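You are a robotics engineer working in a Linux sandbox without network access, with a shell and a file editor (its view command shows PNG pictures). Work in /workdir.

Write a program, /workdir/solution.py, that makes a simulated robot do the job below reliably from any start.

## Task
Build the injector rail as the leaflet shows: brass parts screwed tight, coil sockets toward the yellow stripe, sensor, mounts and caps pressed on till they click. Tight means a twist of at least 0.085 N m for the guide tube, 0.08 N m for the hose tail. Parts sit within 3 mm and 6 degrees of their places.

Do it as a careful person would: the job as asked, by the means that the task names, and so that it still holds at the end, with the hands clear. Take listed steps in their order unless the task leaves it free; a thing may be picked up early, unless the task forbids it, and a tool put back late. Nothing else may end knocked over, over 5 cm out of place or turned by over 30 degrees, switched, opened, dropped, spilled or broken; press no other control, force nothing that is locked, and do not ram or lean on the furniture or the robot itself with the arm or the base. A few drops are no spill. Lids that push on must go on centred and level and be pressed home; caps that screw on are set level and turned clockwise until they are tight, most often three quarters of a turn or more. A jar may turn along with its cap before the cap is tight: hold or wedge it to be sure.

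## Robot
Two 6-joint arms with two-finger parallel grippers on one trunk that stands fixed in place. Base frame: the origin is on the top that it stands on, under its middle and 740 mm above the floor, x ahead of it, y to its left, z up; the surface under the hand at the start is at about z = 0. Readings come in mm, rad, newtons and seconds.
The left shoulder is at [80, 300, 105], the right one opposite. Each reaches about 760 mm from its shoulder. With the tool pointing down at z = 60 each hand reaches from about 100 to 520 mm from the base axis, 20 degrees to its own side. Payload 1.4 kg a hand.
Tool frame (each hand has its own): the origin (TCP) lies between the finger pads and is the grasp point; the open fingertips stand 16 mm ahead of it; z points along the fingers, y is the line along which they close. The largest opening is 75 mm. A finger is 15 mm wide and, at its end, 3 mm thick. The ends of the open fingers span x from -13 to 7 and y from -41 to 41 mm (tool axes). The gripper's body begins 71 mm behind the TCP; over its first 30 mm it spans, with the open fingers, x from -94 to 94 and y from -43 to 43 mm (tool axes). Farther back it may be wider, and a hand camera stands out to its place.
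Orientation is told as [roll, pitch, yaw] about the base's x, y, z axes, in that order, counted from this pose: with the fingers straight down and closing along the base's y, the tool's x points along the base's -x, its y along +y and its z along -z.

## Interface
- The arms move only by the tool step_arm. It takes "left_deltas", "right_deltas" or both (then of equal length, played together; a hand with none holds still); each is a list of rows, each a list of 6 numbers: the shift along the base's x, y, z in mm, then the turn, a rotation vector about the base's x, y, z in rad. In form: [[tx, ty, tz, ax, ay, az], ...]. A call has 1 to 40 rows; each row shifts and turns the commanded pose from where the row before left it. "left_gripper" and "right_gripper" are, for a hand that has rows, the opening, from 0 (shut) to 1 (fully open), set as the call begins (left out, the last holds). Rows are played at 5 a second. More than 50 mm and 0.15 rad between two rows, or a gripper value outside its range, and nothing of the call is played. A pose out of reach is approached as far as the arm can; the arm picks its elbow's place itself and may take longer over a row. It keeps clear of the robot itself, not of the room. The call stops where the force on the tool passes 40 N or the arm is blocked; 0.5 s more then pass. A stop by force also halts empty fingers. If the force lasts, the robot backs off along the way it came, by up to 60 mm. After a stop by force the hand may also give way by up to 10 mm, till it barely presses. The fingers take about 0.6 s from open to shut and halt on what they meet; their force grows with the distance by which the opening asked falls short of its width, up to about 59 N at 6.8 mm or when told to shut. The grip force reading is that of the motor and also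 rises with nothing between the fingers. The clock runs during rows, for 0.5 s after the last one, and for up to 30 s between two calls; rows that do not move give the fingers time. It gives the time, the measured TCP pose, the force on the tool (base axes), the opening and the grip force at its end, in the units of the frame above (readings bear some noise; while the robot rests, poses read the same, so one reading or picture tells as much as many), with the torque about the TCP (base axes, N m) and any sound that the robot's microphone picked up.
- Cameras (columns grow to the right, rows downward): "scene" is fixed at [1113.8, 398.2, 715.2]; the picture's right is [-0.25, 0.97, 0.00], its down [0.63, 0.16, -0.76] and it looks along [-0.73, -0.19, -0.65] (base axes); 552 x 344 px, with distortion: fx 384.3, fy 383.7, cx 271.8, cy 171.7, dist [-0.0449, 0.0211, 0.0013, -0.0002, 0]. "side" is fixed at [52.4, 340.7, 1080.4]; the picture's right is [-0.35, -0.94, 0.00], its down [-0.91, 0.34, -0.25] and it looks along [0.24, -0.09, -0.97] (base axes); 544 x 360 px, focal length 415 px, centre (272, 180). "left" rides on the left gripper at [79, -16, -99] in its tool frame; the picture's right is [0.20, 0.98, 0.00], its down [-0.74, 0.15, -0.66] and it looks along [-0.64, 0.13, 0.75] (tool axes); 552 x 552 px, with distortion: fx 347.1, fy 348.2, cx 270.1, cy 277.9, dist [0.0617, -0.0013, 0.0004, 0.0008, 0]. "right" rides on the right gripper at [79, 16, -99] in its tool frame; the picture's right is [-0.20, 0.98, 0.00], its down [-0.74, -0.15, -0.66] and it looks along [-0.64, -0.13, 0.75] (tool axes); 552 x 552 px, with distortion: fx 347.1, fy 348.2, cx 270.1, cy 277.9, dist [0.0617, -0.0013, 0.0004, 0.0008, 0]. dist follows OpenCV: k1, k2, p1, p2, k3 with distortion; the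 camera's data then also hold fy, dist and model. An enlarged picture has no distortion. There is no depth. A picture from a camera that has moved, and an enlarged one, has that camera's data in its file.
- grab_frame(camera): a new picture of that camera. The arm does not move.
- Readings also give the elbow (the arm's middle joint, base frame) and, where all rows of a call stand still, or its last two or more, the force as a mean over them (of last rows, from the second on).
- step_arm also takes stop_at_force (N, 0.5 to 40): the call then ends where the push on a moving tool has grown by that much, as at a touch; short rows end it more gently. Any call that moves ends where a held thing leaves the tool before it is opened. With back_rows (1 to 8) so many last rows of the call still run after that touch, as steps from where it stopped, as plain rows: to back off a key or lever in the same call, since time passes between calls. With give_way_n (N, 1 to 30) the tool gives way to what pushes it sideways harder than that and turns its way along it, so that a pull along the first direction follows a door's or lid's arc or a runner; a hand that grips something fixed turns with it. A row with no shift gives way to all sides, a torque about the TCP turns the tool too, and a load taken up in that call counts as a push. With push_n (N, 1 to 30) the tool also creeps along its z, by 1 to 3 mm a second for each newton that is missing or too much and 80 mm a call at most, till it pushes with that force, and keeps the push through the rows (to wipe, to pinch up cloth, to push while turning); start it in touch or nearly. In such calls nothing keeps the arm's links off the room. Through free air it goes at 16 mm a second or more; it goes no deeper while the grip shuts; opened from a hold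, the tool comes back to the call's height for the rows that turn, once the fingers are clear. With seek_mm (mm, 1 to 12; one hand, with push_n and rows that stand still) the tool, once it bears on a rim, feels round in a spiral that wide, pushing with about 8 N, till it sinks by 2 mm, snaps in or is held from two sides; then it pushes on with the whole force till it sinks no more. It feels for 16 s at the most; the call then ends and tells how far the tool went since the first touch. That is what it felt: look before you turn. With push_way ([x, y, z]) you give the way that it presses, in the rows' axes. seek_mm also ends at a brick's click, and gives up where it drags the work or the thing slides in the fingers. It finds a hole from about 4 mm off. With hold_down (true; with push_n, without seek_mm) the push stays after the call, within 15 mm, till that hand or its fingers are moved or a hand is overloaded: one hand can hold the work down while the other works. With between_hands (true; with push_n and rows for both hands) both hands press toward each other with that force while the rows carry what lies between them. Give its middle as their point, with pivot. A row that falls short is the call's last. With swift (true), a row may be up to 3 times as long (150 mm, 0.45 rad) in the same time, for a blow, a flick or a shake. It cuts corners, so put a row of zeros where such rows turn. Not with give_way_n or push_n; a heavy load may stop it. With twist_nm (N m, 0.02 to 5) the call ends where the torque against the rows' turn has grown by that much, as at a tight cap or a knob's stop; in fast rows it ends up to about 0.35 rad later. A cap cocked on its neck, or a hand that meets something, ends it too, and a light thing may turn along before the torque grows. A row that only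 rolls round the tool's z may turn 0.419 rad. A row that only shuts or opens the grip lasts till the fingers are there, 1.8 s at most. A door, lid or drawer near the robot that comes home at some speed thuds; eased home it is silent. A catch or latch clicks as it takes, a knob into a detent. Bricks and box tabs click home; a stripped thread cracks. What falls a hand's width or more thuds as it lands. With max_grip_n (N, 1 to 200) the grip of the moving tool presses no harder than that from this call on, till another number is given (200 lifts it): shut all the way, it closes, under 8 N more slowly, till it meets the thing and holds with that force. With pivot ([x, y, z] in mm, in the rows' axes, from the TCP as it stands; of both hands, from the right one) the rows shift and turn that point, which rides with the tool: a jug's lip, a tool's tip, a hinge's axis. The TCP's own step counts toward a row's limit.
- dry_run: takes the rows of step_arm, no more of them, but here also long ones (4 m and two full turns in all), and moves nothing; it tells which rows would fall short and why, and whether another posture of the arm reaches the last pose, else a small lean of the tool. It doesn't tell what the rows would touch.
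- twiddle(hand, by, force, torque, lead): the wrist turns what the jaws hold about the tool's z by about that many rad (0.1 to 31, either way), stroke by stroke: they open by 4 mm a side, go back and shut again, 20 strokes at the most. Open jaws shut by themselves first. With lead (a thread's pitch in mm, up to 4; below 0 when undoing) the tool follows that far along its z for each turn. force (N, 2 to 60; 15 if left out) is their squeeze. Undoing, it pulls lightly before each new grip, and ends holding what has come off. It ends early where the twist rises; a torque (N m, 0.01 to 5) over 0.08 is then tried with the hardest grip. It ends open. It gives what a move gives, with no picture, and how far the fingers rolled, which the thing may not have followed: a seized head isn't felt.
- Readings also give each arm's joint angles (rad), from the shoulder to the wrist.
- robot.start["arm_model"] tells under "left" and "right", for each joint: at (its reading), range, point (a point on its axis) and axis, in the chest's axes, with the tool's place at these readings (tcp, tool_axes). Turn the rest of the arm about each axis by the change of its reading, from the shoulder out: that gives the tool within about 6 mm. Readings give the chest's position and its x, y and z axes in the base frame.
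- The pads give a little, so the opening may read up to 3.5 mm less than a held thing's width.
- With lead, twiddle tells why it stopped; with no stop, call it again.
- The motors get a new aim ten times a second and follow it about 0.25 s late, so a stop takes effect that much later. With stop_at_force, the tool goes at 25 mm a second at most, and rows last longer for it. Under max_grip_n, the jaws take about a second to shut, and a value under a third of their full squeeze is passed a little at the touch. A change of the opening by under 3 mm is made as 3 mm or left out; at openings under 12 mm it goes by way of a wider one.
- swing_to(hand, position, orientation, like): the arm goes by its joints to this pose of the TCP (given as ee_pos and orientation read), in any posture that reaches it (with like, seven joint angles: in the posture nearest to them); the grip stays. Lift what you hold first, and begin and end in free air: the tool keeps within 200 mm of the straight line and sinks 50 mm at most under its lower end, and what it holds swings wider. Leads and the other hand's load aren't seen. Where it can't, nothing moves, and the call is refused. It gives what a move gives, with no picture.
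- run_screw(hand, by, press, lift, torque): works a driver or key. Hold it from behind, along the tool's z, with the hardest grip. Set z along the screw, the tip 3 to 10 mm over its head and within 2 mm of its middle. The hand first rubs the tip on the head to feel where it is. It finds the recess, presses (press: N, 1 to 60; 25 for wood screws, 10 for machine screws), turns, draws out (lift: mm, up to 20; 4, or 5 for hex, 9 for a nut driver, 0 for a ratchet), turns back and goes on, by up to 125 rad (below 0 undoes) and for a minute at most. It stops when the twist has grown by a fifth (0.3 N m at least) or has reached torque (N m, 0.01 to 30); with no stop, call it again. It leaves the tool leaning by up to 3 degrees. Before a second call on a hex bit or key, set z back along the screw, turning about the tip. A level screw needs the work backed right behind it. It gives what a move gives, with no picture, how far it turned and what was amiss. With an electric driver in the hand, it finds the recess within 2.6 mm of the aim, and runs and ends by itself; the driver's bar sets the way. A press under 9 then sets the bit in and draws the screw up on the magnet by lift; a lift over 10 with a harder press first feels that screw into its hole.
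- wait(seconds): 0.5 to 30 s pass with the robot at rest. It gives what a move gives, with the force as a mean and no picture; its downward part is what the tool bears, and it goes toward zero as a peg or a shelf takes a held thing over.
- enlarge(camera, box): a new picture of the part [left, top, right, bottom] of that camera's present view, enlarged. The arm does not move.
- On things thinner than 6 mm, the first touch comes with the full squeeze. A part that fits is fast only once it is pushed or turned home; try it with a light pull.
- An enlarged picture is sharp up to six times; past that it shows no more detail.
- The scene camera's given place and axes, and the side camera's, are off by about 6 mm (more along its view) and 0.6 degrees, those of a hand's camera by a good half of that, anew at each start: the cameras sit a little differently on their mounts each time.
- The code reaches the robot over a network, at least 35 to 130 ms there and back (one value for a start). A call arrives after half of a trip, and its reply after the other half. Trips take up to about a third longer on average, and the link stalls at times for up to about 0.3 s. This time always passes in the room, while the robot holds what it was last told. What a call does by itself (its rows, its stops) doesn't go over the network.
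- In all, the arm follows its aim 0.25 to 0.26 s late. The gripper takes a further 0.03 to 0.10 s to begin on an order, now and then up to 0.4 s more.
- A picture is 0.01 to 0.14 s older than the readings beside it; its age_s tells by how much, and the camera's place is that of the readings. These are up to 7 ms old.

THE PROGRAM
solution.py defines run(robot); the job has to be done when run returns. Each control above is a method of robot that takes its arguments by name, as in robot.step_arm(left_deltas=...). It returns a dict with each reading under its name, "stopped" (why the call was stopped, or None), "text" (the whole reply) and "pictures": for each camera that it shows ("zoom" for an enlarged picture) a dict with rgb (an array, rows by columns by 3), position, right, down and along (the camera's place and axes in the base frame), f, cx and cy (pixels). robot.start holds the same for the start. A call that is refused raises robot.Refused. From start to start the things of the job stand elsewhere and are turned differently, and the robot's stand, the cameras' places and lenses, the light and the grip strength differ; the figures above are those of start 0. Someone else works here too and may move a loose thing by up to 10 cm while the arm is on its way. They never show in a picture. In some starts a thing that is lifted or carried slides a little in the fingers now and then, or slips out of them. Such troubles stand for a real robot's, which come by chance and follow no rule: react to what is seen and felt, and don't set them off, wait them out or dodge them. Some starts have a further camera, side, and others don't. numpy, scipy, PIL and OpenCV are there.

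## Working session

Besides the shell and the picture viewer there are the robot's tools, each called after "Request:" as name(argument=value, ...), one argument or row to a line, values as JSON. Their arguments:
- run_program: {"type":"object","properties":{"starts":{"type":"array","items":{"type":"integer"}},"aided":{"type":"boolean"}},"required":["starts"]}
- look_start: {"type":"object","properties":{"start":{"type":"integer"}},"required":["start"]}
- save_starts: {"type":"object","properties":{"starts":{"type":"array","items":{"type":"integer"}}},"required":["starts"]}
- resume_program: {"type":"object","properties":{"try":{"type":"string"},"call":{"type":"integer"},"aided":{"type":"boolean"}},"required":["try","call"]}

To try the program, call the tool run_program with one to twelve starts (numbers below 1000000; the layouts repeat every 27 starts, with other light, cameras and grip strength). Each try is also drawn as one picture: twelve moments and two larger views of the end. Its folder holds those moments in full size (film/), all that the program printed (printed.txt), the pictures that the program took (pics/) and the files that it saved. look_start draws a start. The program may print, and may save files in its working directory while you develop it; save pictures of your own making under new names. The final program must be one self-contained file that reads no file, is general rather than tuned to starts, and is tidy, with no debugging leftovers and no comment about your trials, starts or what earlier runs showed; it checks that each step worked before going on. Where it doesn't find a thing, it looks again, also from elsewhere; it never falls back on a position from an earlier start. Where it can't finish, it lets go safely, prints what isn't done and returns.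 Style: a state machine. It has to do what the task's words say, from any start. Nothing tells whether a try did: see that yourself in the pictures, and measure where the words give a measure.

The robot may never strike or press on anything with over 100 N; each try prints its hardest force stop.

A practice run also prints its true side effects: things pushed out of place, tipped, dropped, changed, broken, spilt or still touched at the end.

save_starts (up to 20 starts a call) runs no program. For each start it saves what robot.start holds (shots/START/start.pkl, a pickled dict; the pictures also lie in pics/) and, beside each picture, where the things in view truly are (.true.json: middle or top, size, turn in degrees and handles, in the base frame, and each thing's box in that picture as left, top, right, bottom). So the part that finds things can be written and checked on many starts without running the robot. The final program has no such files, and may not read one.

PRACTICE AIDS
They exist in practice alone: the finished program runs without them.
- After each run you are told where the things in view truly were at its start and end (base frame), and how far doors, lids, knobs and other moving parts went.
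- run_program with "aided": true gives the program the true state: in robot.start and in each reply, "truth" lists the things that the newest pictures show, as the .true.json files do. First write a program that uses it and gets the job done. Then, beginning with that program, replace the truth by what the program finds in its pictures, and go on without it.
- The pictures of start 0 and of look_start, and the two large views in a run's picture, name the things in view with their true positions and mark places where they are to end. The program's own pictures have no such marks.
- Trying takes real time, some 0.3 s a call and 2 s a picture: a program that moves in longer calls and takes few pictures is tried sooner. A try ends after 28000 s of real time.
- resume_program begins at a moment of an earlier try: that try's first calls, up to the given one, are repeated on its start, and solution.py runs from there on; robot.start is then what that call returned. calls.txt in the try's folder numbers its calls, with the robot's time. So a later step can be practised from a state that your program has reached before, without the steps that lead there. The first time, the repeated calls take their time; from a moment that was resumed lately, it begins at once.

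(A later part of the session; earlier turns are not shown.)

```bash
cd /workdir && cat src/g_bench.py src/i_eyes.py src/e_room.py
```

```text
# --------------------------------------------------------------------- bench

BENCH_HALF_WIDTH = 520.0
FLOORS = {"brass": 0.1, "blue": 0.12, "green": 0.1, "orange": 0.04, "black": 0.25, "steel": 0.012}
LEAST_SCORE = {"brass": 0.4, "blue": 0.4, "green": 0.35, "orange": 0.35, "black": 0.45, "steel": 0.3}


class Bench:
    """What is known to be where, in the rail's frame."""

    def __init__(self, calibration, arms):
        self.calibration, self.arms = calibration, arms
        self.slots, self.parts, self.leaflet, self.failed_poses = assembly(), [], None, []

    def fitted(self, without=()):
        return [(slot.kind.model, slot.seen) for slot in self.slots if slot.filled and slot not in without]

    def fixtures(self, without=()):
        return [(RAIL, np.eye(4)), (HOLDER, np.eye(4)), *self.fitted(without)]

    def robot_blocks(self):
        stand = self.calibration.stand()
        uprights = [(0, 0, 30, 1200), (0, 0, 55, 45)] + [(*arm_base(hand)[:2], 48, 140) for hand in HANDS]
        return [block(stand, (x, x), (y, y), (0, top), radius) for x, y, radius, top in uprights]

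    def parked_balls(self, arm):
        q = park_posture(arm.hand)
        balls = np.concatenate([link_balls(q, arm.hand), [(*apply(forward(q, arm.hand), (-20, 0, -70)), 110)]])
        return np.column_stack([apply(arm.base, balls[:, :3]), balls[:, 3]])

    def tall_blocks(self, arm):
        """The robot with its other arm parked, the leaflet and the neighbours' benches."""
        blocks = self.robot_blocks()
        for other in self.arms:
            if other is not arm:
                blocks += [pillar(x, y, r, z + r, z - r) for x, y, z, r in self.parked_balls(other)]
        if self.leaflet is None:
            blocks.append(block(np.eye(4), (170, 500), (-330, 330), (0, 280)))
        else:
            blocks.append(block(self.leaflet @ pose(ry(27 * DEG)), (-3, 40), (-218, 218), (0, 300)))
            blocks.append(block(self.leaflet, (75, 200), (-218, 218), (0, 150)))
            blocks.append(block(self.leaflet, (30, 200), (-218, 218), (0, 60)))
        for side in (1, -1):
            beyond = sorted((side * BENCH_HALF_WIDTH, side * 1200))
            blocks += [block(np.eye(4), (-150, 0), beyond, (0, 90)), block(np.eye(4), (0, 500), beyond, (0, 290))]
        return blocks

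    def blocks(self, arm, without=()):
        things = self.fixtures(without) + [(part.kind.model, part.pose) for part in self.parts if part not in without]
        return self.tall_blocks(arm) + [b for model, T in things for b in blocks_of(model, T)]

    def prepare(self, view):
        """Gives a view its camera's pose, and marks where it shows the open table."""
        view.camera = self.calibration.camera(view)
        things = [(RAIL, np.eye(4)), *self.fitted()] + ([] if self.leaflet is None else [(LEAFLET, self.leaflet)])
        solids = [apply(T, corners) for model, T in things for corners in model.corners]
        for T, half, radius in self.robot_blocks():
            solids.append(apply(inv(T), rod("", radius, -half[2], half[2], sides=12)[1]))
        view.open = view.valid & ~view.cover(solids, inv(view.camera), round(view.f / 170))
        return view

    def detect(self, views):
        """The parts that some views show."""
        plan, found = Plan(views), []
        for paint, floor in FLOORS.items():
            for x, y in plan.peaks(paint, floor)[:60]:
                point = np.array([x, y, 0.0])
                taken = any(norm(part.centre[:2] - point[:2]) < part.kind.radius + 11 for part in found)
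                on_holder = distances(blocks_of(HOLDER, np.eye(4)), point[None])[0] < 5
                if abs(y) > BENCH_HALF_WIDTH - 15 or taken or on_holder and paint in ("steel", "black"):
                    continue
                part = identify(views, point, paint)
                if part and part.score > LEAST_SCORE[paint] and not any(overlap(part, other) for other in found):
                    found.append(part)
        return found

    def update(self, views):
        """Takes in what some views show: parts that have come, moved or gone."""
        found = self.detect(views)
        for part in self.parts:
            if not any(overlap(part, other) for other in found):
                again = identify(views, part.place[:3, 3], part.kind.paint)
                if again is None or again.score > LEAST_SCORE[part.kind.paint] / 2:
                    found.append(part)
        self.parts = found

    def forget(self, part):
        self.parts = [other for other in self.parts if other is not part]

    def free_spots(self, arms, toward, without):
        """A few places on the table with room around them, in easy reach of some arms, the best first."""
        points = np.array([(x, y, 2.0) for x in range(-240, 241, 20) for y in range(-420, 421, 20)])
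        plates = [block(arm.base @ shift(*arm_base(arm.hand)[:2]), (-40, 40), (-105, 105), (0, 4)) for arm in self.arms]
        room = distances(self.blocks(arms[0], without), points)
        score = np.minimum(room, 85) - np.linalg.norm(points[:, :2] - toward[:2], axis=1) / 14
        score -= np.maximum(150 - distances(self.tall_blocks(arms[0]), points + 140 * UP), 0) * 0.5
        score[(room < 35) | (distances(plates, points) < 30)] = -np.inf
        for arm in arms:
            reach = np.linalg.norm(points[:, :2] - arm.shoulder[:2], axis=1)
            score -= np.maximum(np.abs(reach - 310) - 70, 0) * 0.7
        spots = []
        while len(spots) < 7 and score.max() > -100:
            spots.append(points[score.argmax(), :2])
            score[np.linalg.norm(points[:, :2] - spots[-1], axis=1) < 75] = -np.inf
        return spots


def overlap(a, b):
    reach = [part.kind.radius + (10 if part.kind is COIL else 2) for part in (a, b)]
    return norm(a.centre[:2] - b.centre[:2]) < (sum(reach) if a.kind.paint != b.kind.paint else 2 * min(reach) - 4)


# ------------------------------------------------------------------- looking

BLANKET = block(np.eye(4), (-900, 900), (-900, 900), (0, 30))
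SURVEY_SWINGS = {"left": np.arange(-1.0, 1.9, 0.4), "right": np.arange(1.0, -1.1, -0.4)}
HELD_SPREAD = spread((1.0, 0.5, 0.8), (0.7, 1.5, 1.0))
SLIPPED_SPREAD = spread((4.0, 0.7, 5.0), (1.0, 12.0, 2.0))


def survey_posture(hand, swing):
    return np.array([swing, -0.1, 1.45, 1.45, -0.45 * SIDE[hand], 1.57 * SIDE[hand]])


def park_posture(hand):
    return np.array([0.5 * SIDE[hand], -0.6, 1.9, 1.45, 0, 0])


class Eyes:
    """Takes the hand cameras where they can see, and measures things in their pictures."""

    def __init__(self, bench):
        self.bench, self.calibration = bench, bench.calibration

    def try_travel(self, arm, q, width=None, load=()):
        space = Space(arm, self.bench.blocks(arm) + [BLANKET], max(arm.width, width or 0), load)
        route = None if q is None else space.route(arm.q, q)
        if route:
            arm.parked = False
            arm.follow(route, width)
        return bool(route)

    def travel(self, arm, q, width=None, load=()):
        if not self.try_travel(arm, q, width, load):
            raise Trouble("no clear way for the arm")

    def view(self, arm, picture, masked=True):
        view = View(picture, arm.hand, arm.read_q, arm.width, arm.table)
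        if masked:
            view.hide_hand(self.calibration.mount(arm.hand), 4)
        view.camera = self.calibration.camera(view)
        return view

    def zoom(self, arm, point, span, masked=True):
        """An enlarged view of a ball around a point."""
        lens = arm.robot.start["pictures"][arm.hand]
        place = apply(inv(arm.pose @ self.calibration.mount(arm.hand)), point)
        size = np.array(lens["rgb"].shape[1::-1])
        half = int(np.clip(span * lens["f"] / place[2], size[0] / 11, size.min() / 2))
        centre = np.clip(place[:2] / place[2] * lens["f"] + [lens["cx"], lens["cy"]], half, size - half).astype(int)
        return self.view(arm, arm.picture([int(x) for x in (*(centre - half), *(centre + half))]), masked)

    def look(self, arm, others=()):
        """A view of the bench, and the rail's fit in it if it shows. others: (model, pose) of more things."""
        view = self.view(arm, arm.picture())
        things = [(model, inv(view.camera) @ T) for model, T in [*self.bench.fitted(), *others]]
        fit = sight_rail(view, self.calibration, things)
        return self.bench.prepare(view), fit

    def viewpoints(self, arm, point, ranges):
        """Postures that show a point in the free half of the picture: (posture, angle from above, range)."""
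        blocks, mount = self.bench.blocks(arm), self.calibration.mount(arm.hand)
        space, tall = Space(arm, blocks + [BLANKET], arm.width), self.bench.tall_blocks(arm)
        out = math.atan2(*(point - arm.shoulder)[1::-1])
        for tilt, lean, roll, distance in itertools.product((-20, -5, 10, 25, 40), (0, 22, -22, 44, -44),
                                                            (0, 35, -35, 70, -70, 105, -105), ranges):
            R = rz(out) @ ry(-tilt * DEG) @ rx(lean * DEG) @ rz(roll * DEG) @ DOWN
            ray = R @ mount[:3, :3] @ [0, -0.33, 0.944]
            q = arm.solve(pose(R, point - ray * distance - R @ mount[:3, 3]), 0.08) if ray[2] < -0.5 else None
            sight = point - np.outer(np.arange(30, distance, 20), ray)
            if q is not None and distances(tall, sight).min() > 15 and space.room(q) > 18:
                yield q, math.acos(-ray[2]), distance

    def go_to_see(self, arm, point, avoid=()):
        """Takes the camera near a point, a little aslant from above, and not to postures already used."""
        def cost(option):
            q, slant, distance = option
            used = sum(max(0.0, 1 - norm(q - other)) for other in avoid)
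            return abs(slant - 32 * DEG) * 4 + distance / 120 + norm(q - arm.q) / 2 + used * 6
        for ranges in ((210, 270), (340, 420, 500)):
            for q, _, _ in sorted(self.viewpoints(arm, point, ranges), key=cost)[:3]:
                if self.try_travel(arm, q):
                    return
        raise Trouble("no place to look from")

    def survey(self, arm):
        """Views of the table all around an arm, from high up."""
        shots, swings = [], SURVEY_SWINGS[arm.hand]
        for swing in swings if abs(arm.q[0] - swings[0]) < abs(arm.q[0] - swings[-1]) else swings[::-1]:
            if self.calibration.x.any() and not shots:
                self.travel(arm, survey_posture(arm.hand, swing), 0)
            arm.parked = False
            arm.follow([arm.q, survey_posture(arm.hand, swing)], 0)
            shots.append((arm.picture(), arm.read_q, arm.width))
        if arm.table is None:
            arm.table = table_colour([picture for picture, _, _ in shots])
        views = [View(picture, arm.hand, q, width, arm.table) for picture, q, width in shots]
        for view in views:
            view.hide_hand(self.calibration.mount(arm.hand), 6)
        return views

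    def calibrate(self, arm, count=9):
        """Looks at the rail from postures that differ as much as they can. Gives the views."""
        options = [q for y in (-70, 70) for q, slant, _ in self.viewpoints(arm, np.array([0, y, 20]), (200, 290, 380))]
        chosen, views, fits = [arm.q], [], 0
        while options and len(chosen) <= count:
            chosen.append(max(options, key=lambda q: min(norm((q - c) * [1, 1, 1, 1, 1, 0.6]) for c in chosen)))
        todo = chosen[1:]
        while todo:
            q = todo.pop(int(np.argmin([norm(q - arm.q) for q in todo])))
            if self.try_travel(arm, q):
                view, fit = self.look(arm)
                views.append(view)
                fits += fit is not None
        arm.calibrated = fits >= 4
        return views

    def loose_part(self, arm, part):
        """Measures a part that should be under the hand; None if it isn't there."""
        view = self.zoom(arm, part.centre, 48)
        others = [(model, inv(view.camera) @ T) for model, T in self.bench.fixtures()]
        yaws = heading(part.place) + np.arange(-24, 25, 8) * DEG if directed(part.kind, part.stance) else None
        found = refine(view, Patch(view, part.place[:3, 3], 16).match(part.kind, part.stance, yaws), others)
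        return found if found.score > 0.5 else None

    def held_part(self, arm, kind, held, view=None):
        """Measures a part's pose in the tool's frame, from where it should be; None if it isn't seen there."""
        if view is None:
            view = self.zoom(arm, apply(arm.pose @ held, (0, 0, kind.length / 2)), 36, masked=False)
        view.valid, to_camera, A = view.inside, inv(self.calibration.mount(arm.hand)), adjoint(inv(held))
        hand = [(Model([("unsure", corners) for corners in hand_solids(2 * kind.radius)], spacing=500), to_camera)]
        fits = [Fit(view, kind.model, to_camera @ held, A @ covariance @ A.T, reach * view.f / 130, hand)
                for covariance, reach in ((HELD_SPREAD, 2.0), (SLIPPED_SPREAD, 7.0))]
        fit = fits[1] if fits[1].support > fits[0].support + 0.08 else fits[0]
        return inv(to_camera) @ fit.pose if fit.support > 0.35 else None

    def seated_part(self, arm, slot):
        """Measures the pose of the part in a slot from where the hand is; None if it isn't seen there."""
        view, rail = self.look(arm)
        camera = view.camera if rail is None else inv(rail.pose)
        if slot.kind is COIL:
            view = self.zoom(arm, apply(slot.pose, (0, 0, 15)), 45)
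        things = [(model, inv(camera) @ T) for model, T in self.bench.fixtures([slot])]
        yaws = range(0, 60, 12) if slot.fastening == "screw" else range(-24, 25, 12) if slot.kind is COIL else [0]
        reach = view.f / norm(slot.pose[:3, 3] - camera[:3, 3])

        def edges_near(T):
            outline = Outline(view, slot.kind.model, T, things)
            found, strength = outline.search(T, 1.5 * reach)
            miss = np.linalg.norm(found - view.pixels(apply(T, outline.points)), axis=1)
            return (outline.weight * strength / (1 + (miss / reach) ** 2)).sum() / (outline.weight.sum() + 5)
        guesses = [inv(camera) @ slot.pose @ pose(rz(yaw * DEG), (0, 0, z)) for z in range(0, 12, 2) for yaw in yaws]
        fits = [Fit(view, slot.kind.model, T, spread((0.6, 0.6, 2), (2, 2, 8)), 2 * reach, things)
                for T in sorted(guesses, key=edges_near)[-3:]]
        fit = max(fits, key=lambda fit: fit.support)
        return camera @ fit.pose if fit.support > 0.45 and fit.length > 12 else None


# ----------------------------------------------------------------- obstacles

def block(T, x, y, z, radius=0.0):
    """An obstacle: a box in the frame T, grown sideways by a radius."""
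    low, high = np.array([x, y, z], float).T
    return inv(T @ pose(p=(low + high) / 2)), (high - low) / 2, radius


def pillar(x, y, radius, top, bottom=0.0):
    return block(np.eye(4), (x, x), (y, y), (bottom, top), radius)


def blocks_of(model, T):
    """Obstacles that stand for a model's solids."""
    blocks = []
    for corners, centre, half in zip(model.corners, model.centres, (np.ptp(c, axis=0) / 2 for c in model.corners)):
        if half[2] > 0.5:
            radius = half[:2].max() if len(corners) > 8 else 0.0
            half = half * [0, 0, 1] if radius else half
            blocks.append(block(T, *zip(centre - half, centre + half), radius))
    return blocks


def distances(blocks, points):
    """Each point's distance from the nearest of some obstacles."""
    if not blocks:
        return np.full(len(points), np.inf)
    T, half, radius = (np.array(column) for column in zip(*blocks))
    d = np.abs(points @ T[:, :3, :3].transpose(0, 2, 1) + T[:, None, :3, 3]) - half[:, None]
    side = (np.hypot(np.maximum(d[..., 0], 0), np.maximum(d[..., 1], 0))
            + np.minimum(np.maximum(d[..., 0], d[..., 1]), 0) - radius[:, None])
    outside = np.hypot(np.maximum(side, 0), np.maximum(d[..., 2], 0))
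    return (outside + np.minimum(np.maximum(side, d[..., 2]), 0)).min(0)


def finger_balls():
    sections = [(16, -4.8, 2.5, 2), (9, -11, 3.4, 3), (2, -17.5, 4.3, 3), (-5, -24, 5.1, 4), (-12, -30, 6, 4),
                (-22, -39, 10, 4), (-32, -48, 14, 4), (-43, -66, 18, 5), (-49, -88, 21, 6), (-64, -93, 22, 6)]
    return np.array([(x, y, z, 0) for z, back, thick, n in sections
                     for x in np.linspace(back, 4.8, n) for y in (0, thick)])


FINGER_BALLS = finger_balls()
PALM_BALLS = np.array([(x, y, -68, 12) for x in np.linspace(-82, -6, 4) for y in np.linspace(-37, 37, 4)]
                      + [(-44, 0, z, 32) for z in (-100, -135, -166)] + [(-80, 0, -92, 18)]
                      + [(x, 0, -102, 8) for x in (0, 20, 40, 60)])


def tool_balls(hand, width):
    """Balls (x, y, z, radius) that stand for the hand, in the tool frame."""
    finger = FINGER_BALLS + [0, width / 2, 0, 0]
    return np.concatenate([finger, finger * [1, -1, 1, 1], PALM_BALLS, [(81, -16 * SIDE[hand], -101, 19)]])


def link_balls(q, hand):
    """Balls that stand for the arm between the shoulder and the hand."""
    shoulder, elbow, pitch, yaw = (np.array(p) for p in skeleton(q, hand)[0])
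    motor = yaw - 55 * rz(q[0]) @ ry(q[1] + q[2] + q[3])[:, 0]
    centres = [*np.linspace(shoulder, elbow, 6)[1:], *np.linspace(elbow, pitch, 6)[1:], motor]
    return np.column_stack([centres, [40] * 5 + [45] * 4 + [40, 36]])


def load_balls(kind, held):
    """Balls that stand for a part at a pose in the tool frame."""
    model = kind.model
    radii = [max(np.ptp(corners, axis=0)) / 2 for corners in model.corners]
    return np.column_stack([apply(held, model.centres), radii])


GUARD_BALLS = np.array([(-3, 15, -12, 19), (-8, -14, 0, 20), (-35, -2, -66, 48), (-54, -2, -136, 48), (81, -17, -118, 20),
                        (-6, 32, -68, 21), (-6, -26, -63, 25), (-78, 38, -61, 13), (-78, -34, -66, 20)], float)


def guard_room(q, hand):
    """How far the hand is from where the robot stops it to spare the arm's own foot and upper link."""
    joints, T = skeleton(q, hand)
    points, foot = apply(T, GUARD_BALLS[:, :3] * [1, SIDE[hand], 1]), arm_base(hand) + [6, 0, -61]
    rooms = []
    for a, b, radius in ((*np.array(joints[:2]), 42), (foot - [0, 74, 0], foot + [0, 74, 0], 31)):
        along = np.clip((points - a) @ (b - a) / norm(b - a) ** 2, 0, 1)
        rooms.append(np.linalg.norm(points - a - np.outer(along, b - a), axis=1) - GUARD_BALLS[:, 3] - radius)
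    return np.min(rooms)


class Space:
    """What one arm, with a given opening and load, has to keep clear of."""

    def __init__(self, arm, blocks, width, load=()):
        self.hand, self.base, self.to_read, self.blocks = arm.hand, arm.base, arm.to_read, blocks
        self.balls = np.concatenate([tool_balls(arm.hand, width), np.reshape(load, (-1, 4))])
        self.centres = np.array([inv(T)[:3, 3] for T, _, _ in blocks])
        self.radii = np.array([norm(half) + radius for _, half, radius in blocks])

    def near(self, point, reach):
        close = np.linalg.norm(self.centres - point, axis=1) < self.radii + reach
        return [self.blocks[i] for i in np.flatnonzero(close)]

    def room(self, q, tips_on_table=False):
        """The least clearance in this posture, up to 40 mm."""
        T, links = self.base @ forward(q, self.hand), link_balls(q, self.hand)
        links[:, :3] = apply(self.base, links[:, :3])
        points, radii = apply(T, self.balls[:, :3]), self.balls[:, 3]
        above = points[:, 2] - radii
        if tips_on_table:
            above = above[self.balls[:, 2] < -20]
        own = guard_room(self.to_read(q), self.hand) - 2 if q[2] > 1.5 else 40.0
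        hand = distances(self.near(apply(T, (-15, 0, -70)), 175), points) - radii
        arm = distances(self.near(links[7, :3], 260), links[3:, :3]) - links[3:, 3]
        return min(40.0, above.min(), hand.min(), arm.min(), own)

    def is_clear(self, route, margin, ends):
        """Whether a route keeps the margin; near the ends, given as (place, room), it needs no more than they have."""
        for a, b in zip(route, route[1:]):
            n = math.ceil(np.abs((b - a) * [500, 500, 450, 260, 190, 110]).sum() / 14) + 1
            for share in sorted(np.linspace(0, 1, n + 1), key=lambda s: abs(s - 0.5)):
                q = a + (b - a) * share
                tcp = forward(q, self.hand)[:3, 3]
                if self.room(q) < min(margin, *(room + 0.25 * norm(tcp - place) for place, room in ends)):
                    return False
        return True

    def raised(self, q, height):
        """A posture like q with the hand that much higher, tilted outward where the wrist needs it."""
        T = forward(q, self.hand)
        for tilt in np.arange(0, 50, 7) * DEG:
            for back in (0, 0.6):
                R = rz(q[0]) @ ry(-tilt) @ rz(-q[0]) @ T[:3, :3]
                up = inverse(pose(R, T[:3, 3] + rz(q[0]) @ [-back * height, 0, height]), self.hand)
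                if joint_room(up) > 0.04:
                    return up
        return q

    def arches(self, start, goal):
        """Routes from start to goal that go higher and higher."""
        yield [start, goal]
        low = [forward(q, self.hand)[2, 3] for q in (start, goal)]
        for level in (65, 90, 115, 140, 170, 210):
            a, b = (self.raised(q, max(0.0, level - z)) for q, z in zip((start, goal), low))
            yield [start, a, b, goal]
            yield [start, a, self.raised((a + b) / 2, 45), b, goal]
        a, b = (self.raised(q, max(0.0, 130 - z)) for q, z in zip((start, goal), low))
        for high in ((-0.3, 1.65, 1.45), (-0.6, 1.8, 1.45)):
            folded = [np.array([q[0], *high, 0, q[5]]) for q in (start, goal)]
            yield [start, a, *folded, b, goal]
            yield [start, *folded, goal]

    def detour(self, start, goal, margin, ends):
        """A route through random postures, grown from both ends."""
        trees, random = ([[start]], [[goal]]), np.random.default_rng(0)
        for _ in range(400):
            tree = trees[random.integers(2)]
            q = np.clip(tree[random.integers(len(tree))][-1] + random.normal(0, 0.4, 6) * random.random(),
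                        JOINT_LOW + 0.1, JOINT_HIGH - 0.1)
            if joint_room(q) > 0.05 and self.room(q) > margin:
                nearest = [min(tree, key=lambda branch: norm(branch[-1] - q)) for tree in trees]
                joined = [self.is_clear([branch[-1], q], margin, ends) for branch in nearest]
                if all(joined):
                    return nearest[0] + [q] + nearest[1][::-1]
                if any(joined):
                    trees[joined.index(True)].append(nearest[joined.index(True)] + [q])
        return None

    def route(self, start, goal):
        """Postures that lead from start to goal, as low as the things between them allow; or None."""
        ends = [(forward(q, self.hand)[:3, 3], self.room(q) - 1.5) for q in (start, goal)]
        for margin in (16, 8):
            for route in self.arches(start, goal):
                if self.is_clear(route, margin, ends):
                    return route
        return self.detour(start, goal, 8, ends) or self.detour(start, goal, 3, ends)
```

```bash
cd /workdir && cat src/d_find.py dev/hooks.py dev/mock.py dev/plan1.py
```

```text
# ------------------------------------------------------------- finding parts

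class Plan:
    """A map of the bench, drawn from views: where each paint shows, and small sharp shapes."""

    PAINTS = ("brass", "blue", "green", "orange", "black")
    CELL, HALF = 2.0, 540.0

    def __init__(self, views):
        cell = self.CELL
        size = (round(2 * self.HALF / cell),) * 2
        sums, self.seen = np.zeros((len(self.PAINTS) + 2, *size), np.float32), np.zeros(size, np.float32)
        for view in views:
            to_camera = inv(view.camera) @ shift(-self.HALF, -self.HALF, 11)
            lens = np.array([[view.f, 0, view.centre[0]], [0, view.f, view.centre[1]], [0, 0, 1]])
            H = lens @ (to_camera[:3, [0, 1, 3]] * [cell, cell, 1])

            def laid_flat(image):
                return cv2.warpPerspective(np.float32(image), H, size, flags=cv2.INTER_LINEAR | cv2.WARP_INVERSE_MAP,
                                           borderMode=cv2.BORDER_REPLICATE)
            uv = np.stack(np.meshgrid(*(np.linspace(0, n - 1, 24) for n in view.size)), -1)
            steep = cv2.resize(np.maximum(-(view.rays(uv) @ view.camera[2, :3]), 0), view.size)
            ahead = np.add.outer(H[2, 1] * np.arange(size[1]), H[2, 0] * np.arange(size[0])) + H[2, 2] > 0
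            weight = np.pad(np.where(view.open & (steep > 0.4), steep ** 4, 0)[1:-1, 1:-1], 1)
            weight = laid_flat(weight) * ahead
            blur = max(0.4, 0.4 * cell * view.f / view.camera[2, 3])
            logs = laid_flat(cv2.GaussianBlur(view.logs, (0, 0), blur))
            paper = np.clip(logs @ np.float32([7.1, -6.9, 0.1]), -0.2, 0.6)
            logs -= cv2.resize(cv2.medianBlur(np.uint8(np.clip(logs[::4, ::4].mean(2) * 80 + 160, 0, 255)), 13)
                               / 80 - 2, size)[..., None].astype(np.float32)
            dx, dy = (cv2.Sobel(logs @ CONTRAST, -1, *d) / 8 for d in ((1, 0), (0, 1)))
            inner = cv2.erode(np.uint8(weight > 0), np.ones((5, 5)))
            xx, xy, yy = (cv2.GaussianBlur(p.sum(2) * inner, (0, 0), 5 / cell) for p in (dx * dx, dx * dy, dy * dy))
            sharp = np.sqrt(np.maximum((xx + yy) / 2 - np.hypot((xx - yy) / 2, xy), 0))
            sums += np.array([*map(shades(logs).get, self.PAINTS), sharp, paper]) * weight
            self.seen += weight
        self.maps = dict(zip((*self.PAINTS, "steel", "paper"), sums / (self.seen + 0.01)))

    def read(self, image, points):
        return sample(np.float32(image), (np.asarray(points)[..., :2] + self.HALF) / self.CELL)

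    def peaks(self, paint, floor):
        """Places where a paint is thickest, best first."""
        image = self.maps[paint]
        if paint != "steel":
            image = cv2.GaussianBlur(image, (0, 0), (8 if paint in ("brass", "orange") else 5) / self.CELL)
        top = cv2.dilate(image, np.ones((2 * round(11 / self.CELL) + 1,) * 2))
        rows, columns = np.nonzero((image >= top) & (image > floor))
        return [np.array([columns[i], rows[i]]) * self.CELL - self.HALF for i in np.argsort(-image[rows, columns])]

    def best_place(self, image, points, judge, xs, ys, yaws):
        """The place of a pattern of points on a map that a judge of the values there likes best."""
        centres, best = np.array(list(itertools.product(xs, ys)), float), (-np.inf, None)
        for yaw in np.array(yaws) * DEG:
            score = judge(self.read(image, centres[:, None] + np.array(points) @ rz(yaw)[:2, :2].T))
            if score.max() > best[0]:
                best = (score.max(), flat(*centres[score.argmax()], yaw))
        return best

    def leaflet(self):
        """The place of the middle of the leaflet's lower edge; its x points away from the reader."""
        pairs = [((d, y), (-d, y)) for y in range(-200, 201, 20) for d in (8, 18)]
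        pairs += [((d, s * 200), (d, s * 240)) for s in (1, -1) for d in range(10, 50, 6)]
        score, place = self.best_place(self.maps["paper"], np.reshape(pairs, (-1, 2)),
                                       lambda v: np.minimum(v[:, ::2] - v[:, 1::2], 0.4).mean(1),
                                       range(120, 380, 4), range(-160, 161, 8), range(-30, 31, 2))
        return place if score > 0.1 else None


def directed(kind, stance):
    """Whether it matters how a part is turned on the table."""
    return stance == "lying" or kind is COIL


class Part:
    """A loose part. place: a frame on the ground under its middle; score: how well the pictures matched."""

    def __init__(self, kind, stance, place, score=1.0):
        self.kind, self.stance, self.place, self.score = kind, stance, place, score
        self.setbacks = 0
        self.pose = place @ kind.stances[stance]
        self.centre = apply(self.pose, (0, 0, kind.length / 2))


def edge_field(logs):
    """Edges as vectors of twice their angle, so that it doesn't matter which side is the brighter."""
    dx, dy = (cv2.Sobel(logs @ CONTRAST, -1, *d) / 8 for d in ((1, 0), (0, 1)))
    a, b = (dx * dx - dy * dy).sum(2), 2 * (dx * dy).sum(2)
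    size = np.hypot(a, b) + 1e-9
    return [c * np.minimum(np.sqrt(size) / 0.07, 1) / size for c in (a, b)]


class Patch:
    """The piece of a view around a point of the table, at one pixel a millimetre."""

    HALF = 36

    def __init__(self, view, point, reach):
        self.view, self.point, self.reach = view, np.array(point, float), round(reach)
        self.to_camera = inv(view.camera)
        place = apply(self.to_camera, self.point + 10 * UP)
        self.uv, self.scale = view.pixels(place), view.f / max(place[2], 20)
        steps = np.arange(-self.HALF - self.reach, self.HALF + self.reach + 1) * self.scale
        uv = self.uv + np.stack(np.meshgrid(steps, steps), -1)
        shown = np.float32(view.sees(uv, view.open))
        logs = sample(cv2.blur(view.logs, (round(self.scale) | 1,) * 2), uv)
        if shown.any():
            logs -= np.median(logs.mean(2)[shown > 0])
        self.shades = {paint: shade * shown for paint, shade in shades(logs).items()}
        self.edges = [e * shown for e in edge_field(logs)]

    def spots(self, T, points):
        return (self.view.pixels(apply(T, points)) - self.uv) / self.scale + self.HALF

    def colour_score(self, model, T):
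        labels = np.full((2 * self.HALF + 1,) * 2, 255, np.uint8)
        for k in np.argsort(-np.linalg.norm(apply(T, model.centres), axis=1)):
            cv2.fillConvexPoly(labels, cv2.convexHull(np.int32(self.spots(T, model.corners[k]) * 8)), int(k), shift=3)
        around = cv2.dilate(np.uint8(labels < 255), np.ones((9, 9))) * (labels == 255)
        score, area = 0.0, 0.0
        for paint in self.shades.keys() & set(model.paints):
            own = np.float32(np.isin(labels, np.flatnonzero(model.paints == paint)))
            pattern = own - around * min(1.0, 2 * own.sum() / (around.sum() + 1))
            score = score + cv2.matchTemplate(self.shades[paint], np.float32(pattern), cv2.TM_CCORR)
            area += own.sum()
        return score / (area + 1)

    def edge_score(self, model, T):
        outline = Outline(self.view, model, T)
        u, v = np.clip(np.rint(self.spots(T, outline.points)), 0, 2 * self.HALF).astype(int).T
        x, y = outline.normals.T
        score = 0.0
        for field, part in zip(self.edges, (x * x - y * y, 2 * x * y)):
            pattern = np.zeros((2 * self.HALF + 1,) * 2, np.float32)
            np.add.at(pattern, (v, u), part * outline.weight)
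            score = score + cv2.matchTemplate(field, pattern, cv2.TM_CCORR)
        return score / (outline.weight.sum() + 3)

    def match(self, kind, stance, yaws=None):
        """The part of that kind and stance that matches best near the point."""
        if yaws is None:
            yaws = np.arange(0, 360 if directed(kind, stance) else 60 if kind.paint == "brass" else 1, 15) * DEG
        poses = [self.to_camera @ pose(rz(yaw), self.point) @ kind.stances[stance] for yaw in yaws]
        colours = [self.colour_score(kind.model, T) for T in poses]
        top = max(colour.max() for colour in colours)
        weights, best = (0.25, 0.85) if kind is PLUNGER else (0.6, 0.45), (-1.0, pose(p=self.point))
        for yaw, T, colour in zip(yaws, poses, colours):
            if kind is PLUNGER or colour.max() > max(0.1, top - 0.15):
                _, score, _, at = cv2.minMaxLoc(weights[0] * colour + weights[1] * self.edge_score(kind.model, T))
                if score > best[0]:
                    ray = self.view.rays(self.uv + (np.array(at) - self.reach) * self.scale)
                    best = (score, pose(rz(yaw), to_level(self.view.camera, ray, self.point[2] + 10) - 10 * UP))
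        return Part(kind, stance, best[1], best[0])


def views_of(views, point):
    """The views that show the table around a point, the clearest first."""
    ring = np.array([(14, 0, 5), (-14, 0, 5), (0, 14, 5), (0, -14, 5), (0, 0, 25)]) + point
    ranked = []
    for view in views:
        place = apply(inv(view.camera), ring)
        shown = (view.sees(view.pixels(place), view.open) & (place[:, 2] > 30)).mean()
        steep = view.camera[2, 3] / norm(place[0])
        if shown > 0.5 and steep > 0.4:
            ranked.append((shown ** 2 * min(steep, 0.8) / norm(place[0]), view))
    return [view for _, view in sorted(ranked, key=lambda pair: -pair[0])]


def identify(views, point, paint):
    """The part that best explains a spot of some paint."""
    views, found = views_of(views, point)[:3], []
    patch = views and Patch(views[0], point, 20 if paint == "orange" else 12)
    for kind in KINDS:
        for stance in kind.stances if kind.paint == paint and views else ():
            first = patch.match(kind, stance)
            yaws = heading(first.place) + np.array([-8, 0, 8] if stance == "lying" else [0]) * DEG
            scores = [first.score]
            if first.score > 0.2:
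                scores += [Patch(view, first.place[:3, 3], 6).match(kind, stance, yaws).score for view in views[1:]]
            first.score = np.mean(scores) - (0.0 if stance == next(iter(kind.stances)) else 0.1)
            found.append(first)
    return max(found, key=lambda part: part.score, default=None)


def refine(view, part, others=()):
    """Fits a part's outline where it rests. Its score is then the share of the outline found."""
    stance = part.kind.stances[part.stance]
    A = adjoint(inv(stance))
    fit = Fit(view, part.kind.model, inv(view.camera) @ part.pose, A @ spread((3, 3, 1.3), (0.6, 0.6, 8)) @ A.T,
              2.5 * view.f / norm(part.centre - view.camera[:3, 3]), others)
    place = view.camera @ fit.pose @ inv(stance)
    return Part(part.kind, part.stance, pose(rz(heading(place)), place[:3, 3]), fit.support)




# ---- development hooks
import time as _time, traceback as _tb, pickle as _pk, os as _os
np.set_printoptions(precision=1,suppress=True,linewidth=200)
_LOG=open('log.txt','w');_T=[0.0];_IM=[];_N=[0]
def _log(*a): print('%6.1f'%_T[0],*a,file=_LOG,flush=True)
_print=print
def print(*a,**k):
    if 'file' in k: return _print(*a,**k)
    _log('PRINT',*a)
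def _shot(view,fit,text,size=276):
    im=np.clip(view.rgb,0,255).astype('u1');k=1
    P=[]
    if fit is not None and hasattr(fit,'outline'):
        U=view.pixels(apply(fit.pose,fit.outline.points));lo,hi=U.min(0),U.max(0);c=(lo+hi)/2;h=max(60,(hi-lo).max()*.75);h=min(h,276);c=np.clip(c,h,552-h)
        k=size/2/h;im=cv2.warpAffine(im,np.float32([[k,0,-(c[0]-h)*k],[0,k,-(c[1]-h)*k]]),(size,size),flags=cv2.INTER_LINEAR)
        for u,e,st in zip((U-c+h)*k,fit.miss,fit.strength): cv2.circle(im,tuple(np.int32(u+.5)),1,(0,255,0) if abs(e)<max(1,view.f/500) and st>.3 else (255,0,0) if st>.3 else (255,0,255),-1)
    else: im=cv2.resize(im,(size,size),interpolation=cv2.INTER_AREA)
    t='%d %s'%(_T[0],text);cv2.putText(im,t,(3,13),0,.42,(0,0,0),3);cv2.putText(im,t,(3,13),0,.42,(255,255,0),1)
    _os.makedirs('shots',exist_ok=True);cv2.imwrite('shot_%03d_%d_%s.jpg'%(_N[0],_T[0],text.split()[0]),im[...,::-1]);_N[0]+=1
_FITS=[];_fi=Fit.__init__
def _fit(self,view,model,*a,**k):
    _fi(self,view,model,*a,**k);self.view=view;self.model=model;_FITS.append(self);del _FITS[:-40]
Fit.__init__=_fit
def _wrap(cls,name,after):
    f=getattr(cls,name)
    def g(self,*a,**k):
        _FITS.clear();r=f(self,*a,**k);after(self,r,*a,**k);return r
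    setattr(cls,name,g)
def _best(): return max(_FITS,key=lambda f:f.support)
def _ang(T): return 'p%s ax%s'%(T[:3,3],T[:3,2]*57.3)
def _lp(self,r,arm,part,*a):
    f=_best();_shot(f.view,f,'loose %.2f'%f.support);_log('  loose',part.kind.name,part.stance,'sup %.2f'%f.support,r and ('d%s z%.1f dyaw %.0f'%((r.centre-part.centre),r.place[2,3],wrap(heading(r.place)-heading(part.place))/DEG)))
_wrap(Eyes,'loose_part',_lp)
def _hp(self,r,arm,kind,held,view=None,*a,**k):
    f=_best();_shot(f.view,f,'held %.2f'%f.support);_log('  held',['%.2f'%x.support for x in _FITS],'w%.1f'%arm.width,'was',_ang(held),'now',None if r is None else _ang(r))
_wrap(Eyes,'held_part',_hp)
def _sp(self,r,arm,slot,*a,**k):
    f=max([f for f in _FITS if f.model is slot.kind.model],key=lambda f:f.support);_shot(f.view,f,'seated %.2f'%f.support)
    D=None if r is None else inv(slot.pose)@r
    _log('  seated',slot.kind.name,'NONE' if r is None else _ang(D)+' yaw %.1f'%(heading(D)/DEG),'sup %.2f len %d'%(f.support,f.length),*_truth(arm.robot.job))
_wrap(Eyes,'seated_part',_sp)
def _lk(self,r,*a,**k):
    f=_FITS[-1] if _FITS else None
    _log('  look','no rail' if f is None else '%s sup %.2f len %d sur %.1f'%('ok' if r[1] else 'REJ',f.support,f.length,f.surprise))
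_wrap(Eyes,'look',_lk)
def _up(self,r,views):
    if len(views)>1: _log('  parts',*['%s/%s(%d,%d)%d'%(p.kind.name[:3],p.stance[0],*p.centre[:2],p.score*100) for p in self.parts])
    else: _shot(views[0],None,'inspect')
_wrap(Bench,'update',_up)
def _nm(self,r):
    _log('  plan',self.kind.name,self.part.stance,self.part.centre,'score %.2f'%self.part.score,r and '%s cost %.1f tilt %.0f skew %.0f sq %s open %d -> %s'%(r.arm.hand,r.cost,r.grasp.tilt/DEG,r.grasp.skew/DEG,r.grasp.square,r.opening,'slot' if r.into else (r.result.stance,r.result.centre)))
_wrap(Planner,'next_move',_nm)
def _st(self,r,*a,**k): _log('  settle %.1f'%r)
_wrap(Arm,'settle',_st)
def _stk(self,r,*a,**k): _log('  stroke %.2f of %.2f'%(r[0],a[1]),r[1],self.arm.pose[:3,3]-self.upright(0,a[2])[:3,3])
_wrap(Job,'stroke',_stk)
_sl=Arm.slide
def _slide(self,T,*a,**k):
    _sl(self,T,*a,**k);d=self.pose[:3,3]-T[:3,3]
    if norm(d)>4: _log('  slide off',d)
Arm.slide=_slide
class _Robot:
    def __init__(self,robot): self._r=robot;self.last={};self.start=robot.start;self.Refused=robot.Refused;self.n=0;self.job=None
    def __getattr__(self,name):
        f=getattr(self._r,name)
        def g(**k):
            r=f(**k);self.n+=1;self.last=r if 'truth' in r else getattr(self,'last',{});_T[0]=r.get('t',_T[0]);j=self.job
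            special={a:b for a,b in k.items() if a in('push_n','seek_mm','stop_at_force','twist_nm','by','torque','force','give_way_n')}
            if name!='dry_run' and (special or r.get('stopped') or 'heard' in r['text'] or 'out of reach' in r['text']):
                h=j.arm.hand;extra=[l for l in r['text'].split('\n') if not l.startswith(('t:','left_','right_','chest','left joints allow','right joints allow','truth'))]
                _log('  #%d'%self.n,name,special,'F',np.array(r[h+'_contact_force']),'M',np.array(r[h+'_torque'])*100,'w',r[h+'_gripper_width'],'tcp',np.array(r[h+'_ee_pos']),'|',' '.join(extra)[:200])
            return r
        return g
def _truth(job,near=None,r=14):
    L=job.arm.robot.last.get('truth') or [];out=[]
    near=job.slot.pose[:3,3] if near is None else near
    for t in L:
        c=apply(job.calibration.stand(),t['centre'])
        if norm((c-near)[:2])<r: out.append('%s z%s yaw%s tilt%s'%(t['name'],t.get('foot_top_z'),t.get('yaw'),t.get('tilt')))
    return out
_run=run
def run(robot):
    robot=_Robot(robot);job=robot.job=Job(robot);_setup(job)
    for name,f in list(vars(Job).items()):
        if name in _STATES:
            def g(self,f=f,name=name):
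                _log(name.upper(),'#%d'%robot.n,self.slot and '%s %d'%(self.slot.kind.name,self.slot.pose[1,3]) if name in('find','check') else '')
                r=f(self)
                if name in('align','insert') and self.held is not None: _log('  foot',self.foot()-self.slot.pose[:3,3],'ax',(self.offset@self.arm.pose@self.held)[:2,2]*57.3)
                return r
            setattr(Job,name,g)
    try: job.run()
    except Exception: _log(_tb.format_exc());_print('CRASH',_tb.format_exc()[-300:])
    _print('t %d'%_T[0],''.join('.#'[s.done] for s in job.bench.slots),'effort %d'%sum(s.effort for s in job.bench.slots),'cpu %d'%_time.process_time())
_STATES={'start','find','plan','pick','set_down','align','insert','screw','let_go','check','recover','press','search','review','finish','turn_coil'}
def _setup(job): pass
"""Kinematic smoke test of the job logic: perfect arms, vision replaced by the map."""
import sys;_args=sys.argv[1:];sys.argv=sys.argv[:1]
exec(open('/workdir/dev/plan1.py').read().split("if __name__")[0])
import traceback
class Mock:
    class Refused(Exception): pass
    def __init__(s,start): s.start=start;s.T={h:read_pose(start,h) for h in HANDS};s.w={h:75. for h in HANDS};s.t=0;s.n=0;s.job=None
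    def reading(s,text='',stopped=None):
        r={'text':text,'stopped':stopped,'t':s.t}
        for h in HANDS:
            M=s.T[h][:3,:3]@DOWN
            r.update({h+'_ee_pos':s.T[h][:3,3].copy(),h+'_orientation':[math.atan2(M[2,1],M[2,2]),-math.asin(M[2,0]),math.atan2(M[1,0],M[0,0])],h+'_gripper_width':s.w[h],h+'_contact_force':np.zeros(3)})
        return r
    def step_arm(s,**k):
        s.n+=1;j=s.job;text=''
        for h in HANDS:
            rows=k.get(h+'_deltas')
            if rows is None: continue
            assert 1<=len(rows)<=40
            if h+'_gripper' in k:
                s.w[h]=75*k[h+'_gripper']
                if s.w[h]==0 and j.slot and s.state in('pick','screw','turn_coil'): s.w[h]=2*(j.part if s.state=='pick' else j.slot).kind.radius-1
            for r in rows:
                assert norm(r[:3])<=50 and norm(r[3:])<=.15
                s.T[h]=pose(turn(r[3:])@s.T[h][:3,:3],s.T[h][:3,3]+r[:3]);s.t+=.2
                if joint_room(inverse(s.T[h],h))<-.02: print('   beyond limits',s.state,inverse(s.T[h],h))
            if 'push_n' in k and s.state=='insert': s.T[h][:3,3]+=np.array(k['push_way'])*(j.foot()[2]-j.slot.rest)
            if 'push_n' in k and s.state=='press': text='heard: snap'
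        s.t+=.6
        return s.reading(text)
def mock(s,verbose=False):
    B,_=bench_of(s);r=Mock(start_of(s));j=r.job=Job(r)
    j.calibration.x,j.calibration.P=B.calibration.x,B.calibration.P;j.bench.leaflet=B.leaflet
    need={k:sum(x.kind is k for x in B.slots) for k in KINDS}
    true=[p for k in KINDS for p in sorted([p for p in B.parts if p.kind is k],key=lambda p:-p.score)[:need[k]]];j.bench.parts=list(true)
    for a in j.arms: a.table=np.ones(3)*128
    E=j.eyes;E.look=lambda arm,o=():(None,None);E.loose_part=lambda arm,p:p;E.held_part=lambda arm,k,h,v=None:h
    E.seated_part=lambda arm,slot:slot.pose@pose(rz(.1*(slot.kind is COIL and slot.effort<4)))
    forgot=[];f0=j.bench.forget
    def forget(p): f0(p);forgot[:]=[p]
    j.bench.forget=forget
    j.bench.update=lambda v:(j.bench.parts.extend(forgot) if len(v)==1 else None);j.bench.prepare=lambda v:v
    def survey(arm):
        j.eyes.travel(arm,survey_posture(arm.hand,0.),0);return []
    E.survey=survey
    def calibrate(arm): arm.calibrated=True;return []
    E.calibrate=calibrate
    def start():
        for arm in j.arms: arm.follow([arm.q,np.array([arm.q[0],-0.1,1.45,1.45,0,0])],0)
        j.use(j.arms[0]);j.arms[0].calibrated=True;return j.choose_slot
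    state=start;t0=time.time();hist=[]
    while state:
        r.state=state.__name__;hist.append(r.state)
        if verbose: print(r.state,j.slot and j.slot.kind.name)
        try: state=state()
        except Trouble as e: print('  ',s,r.state,j.slot and j.slot.kind.name,'Trouble:',e,j.part and (j.part.stance,j.part.centre));state=j.recover
    print(s,''.join('.#'[x.done] for x in j.bench.slots),'robot %ds calls %d picks %d cpu %ds'%(r.t,r.n,hist.count('pick'),time.time()-t0),'right' if j.arms[1].calibrated else '',flush=True)
for s in _args: mock(int(s))
exec(open('/workdir/dev/L.py').read())
class R: pass
def bench_of(s):
    r=R();r.start=start_of(s);cal=Calibration(r.start);arms=[Arm(r,h,cal) for h in HANDS];B=Bench(cal,arms)
    for a in arms:
        T=forward(np.array([.5*SIDE[a.hand],-.6,1.9,1.45,0,0]),a.hand);M=T[:3,:3]@DOWN
        a.reading={a.hand+'_ee_pos':T[:3,3],a.hand+'_orientation':[math.atan2(M[2,1],M[2,2]),-math.asin(M[2,0]),math.atan2(M[1,0],M[0,0])]}
    cal.x,cal.P,B.leaflet,parts=pickle.load(open(f'/workdir/dev/maps/{s}.pkl','rb'));B.parts=[Part(KINDS[k],st,p,sc) for k,st,p,sc in parts]
    return B,arms
if __name__=='__main__':
  for s in map(int,sys.argv[1:]):
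    B,arms=bench_of(s);out=[];t00=time.time();n=[sum(p.kind is k for p in B.parts) for k in KINDS]
    need={k:sum(x.kind is k for x in B.slots) for k in KINDS}
    B.parts=[p for k in KINDS for p in sorted([p for p in B.parts if p.kind is k],key=lambda p:-p.score)[:need[k]]]
    for slot in B.slots:
        C=[p for p in B.parts if p.kind is slot.kind]
        if not C: out.append('none');slot.filled=True;continue
        part=C[0];t0=time.time();tx=''
        for _ in range(5):
            m=Planner(B,arms[:1],part,slot,4).next_move() or Planner(B,arms,part,slot,4).next_move() or Planner(B,arms[:1],part,slot,2,True).next_move() or Planner(B,arms,part,slot,2,True).next_move()
            B.forget(part)
            if not m: tx+='FAIL(r%d)'%min(norm((part.centre-a.shoulder)[:2]) for a in arms);break
            tx+=m.arm.hand[0]+('%d'%m.cost)+'*'*(m.grasp.way is not UP)
            if m.into: break
            part=m.result;B.parts.append(part);tx+=part.stance[0].upper()
        slot.filled=True;out.append(slot.kind.name[:2]+':'+tx+('[%ds]'%(time.time()-t0) if time.time()-t0>6 else ''))
    import re
    print(s,'%ds'%(time.time()-t00),*[o for o in out if 'FAIL' in o or '*' in o or 'none' in o or '[' in o or ':r' in o or max(map(int,re.findall(r'\d+',o)))>=30],flush=True)
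```

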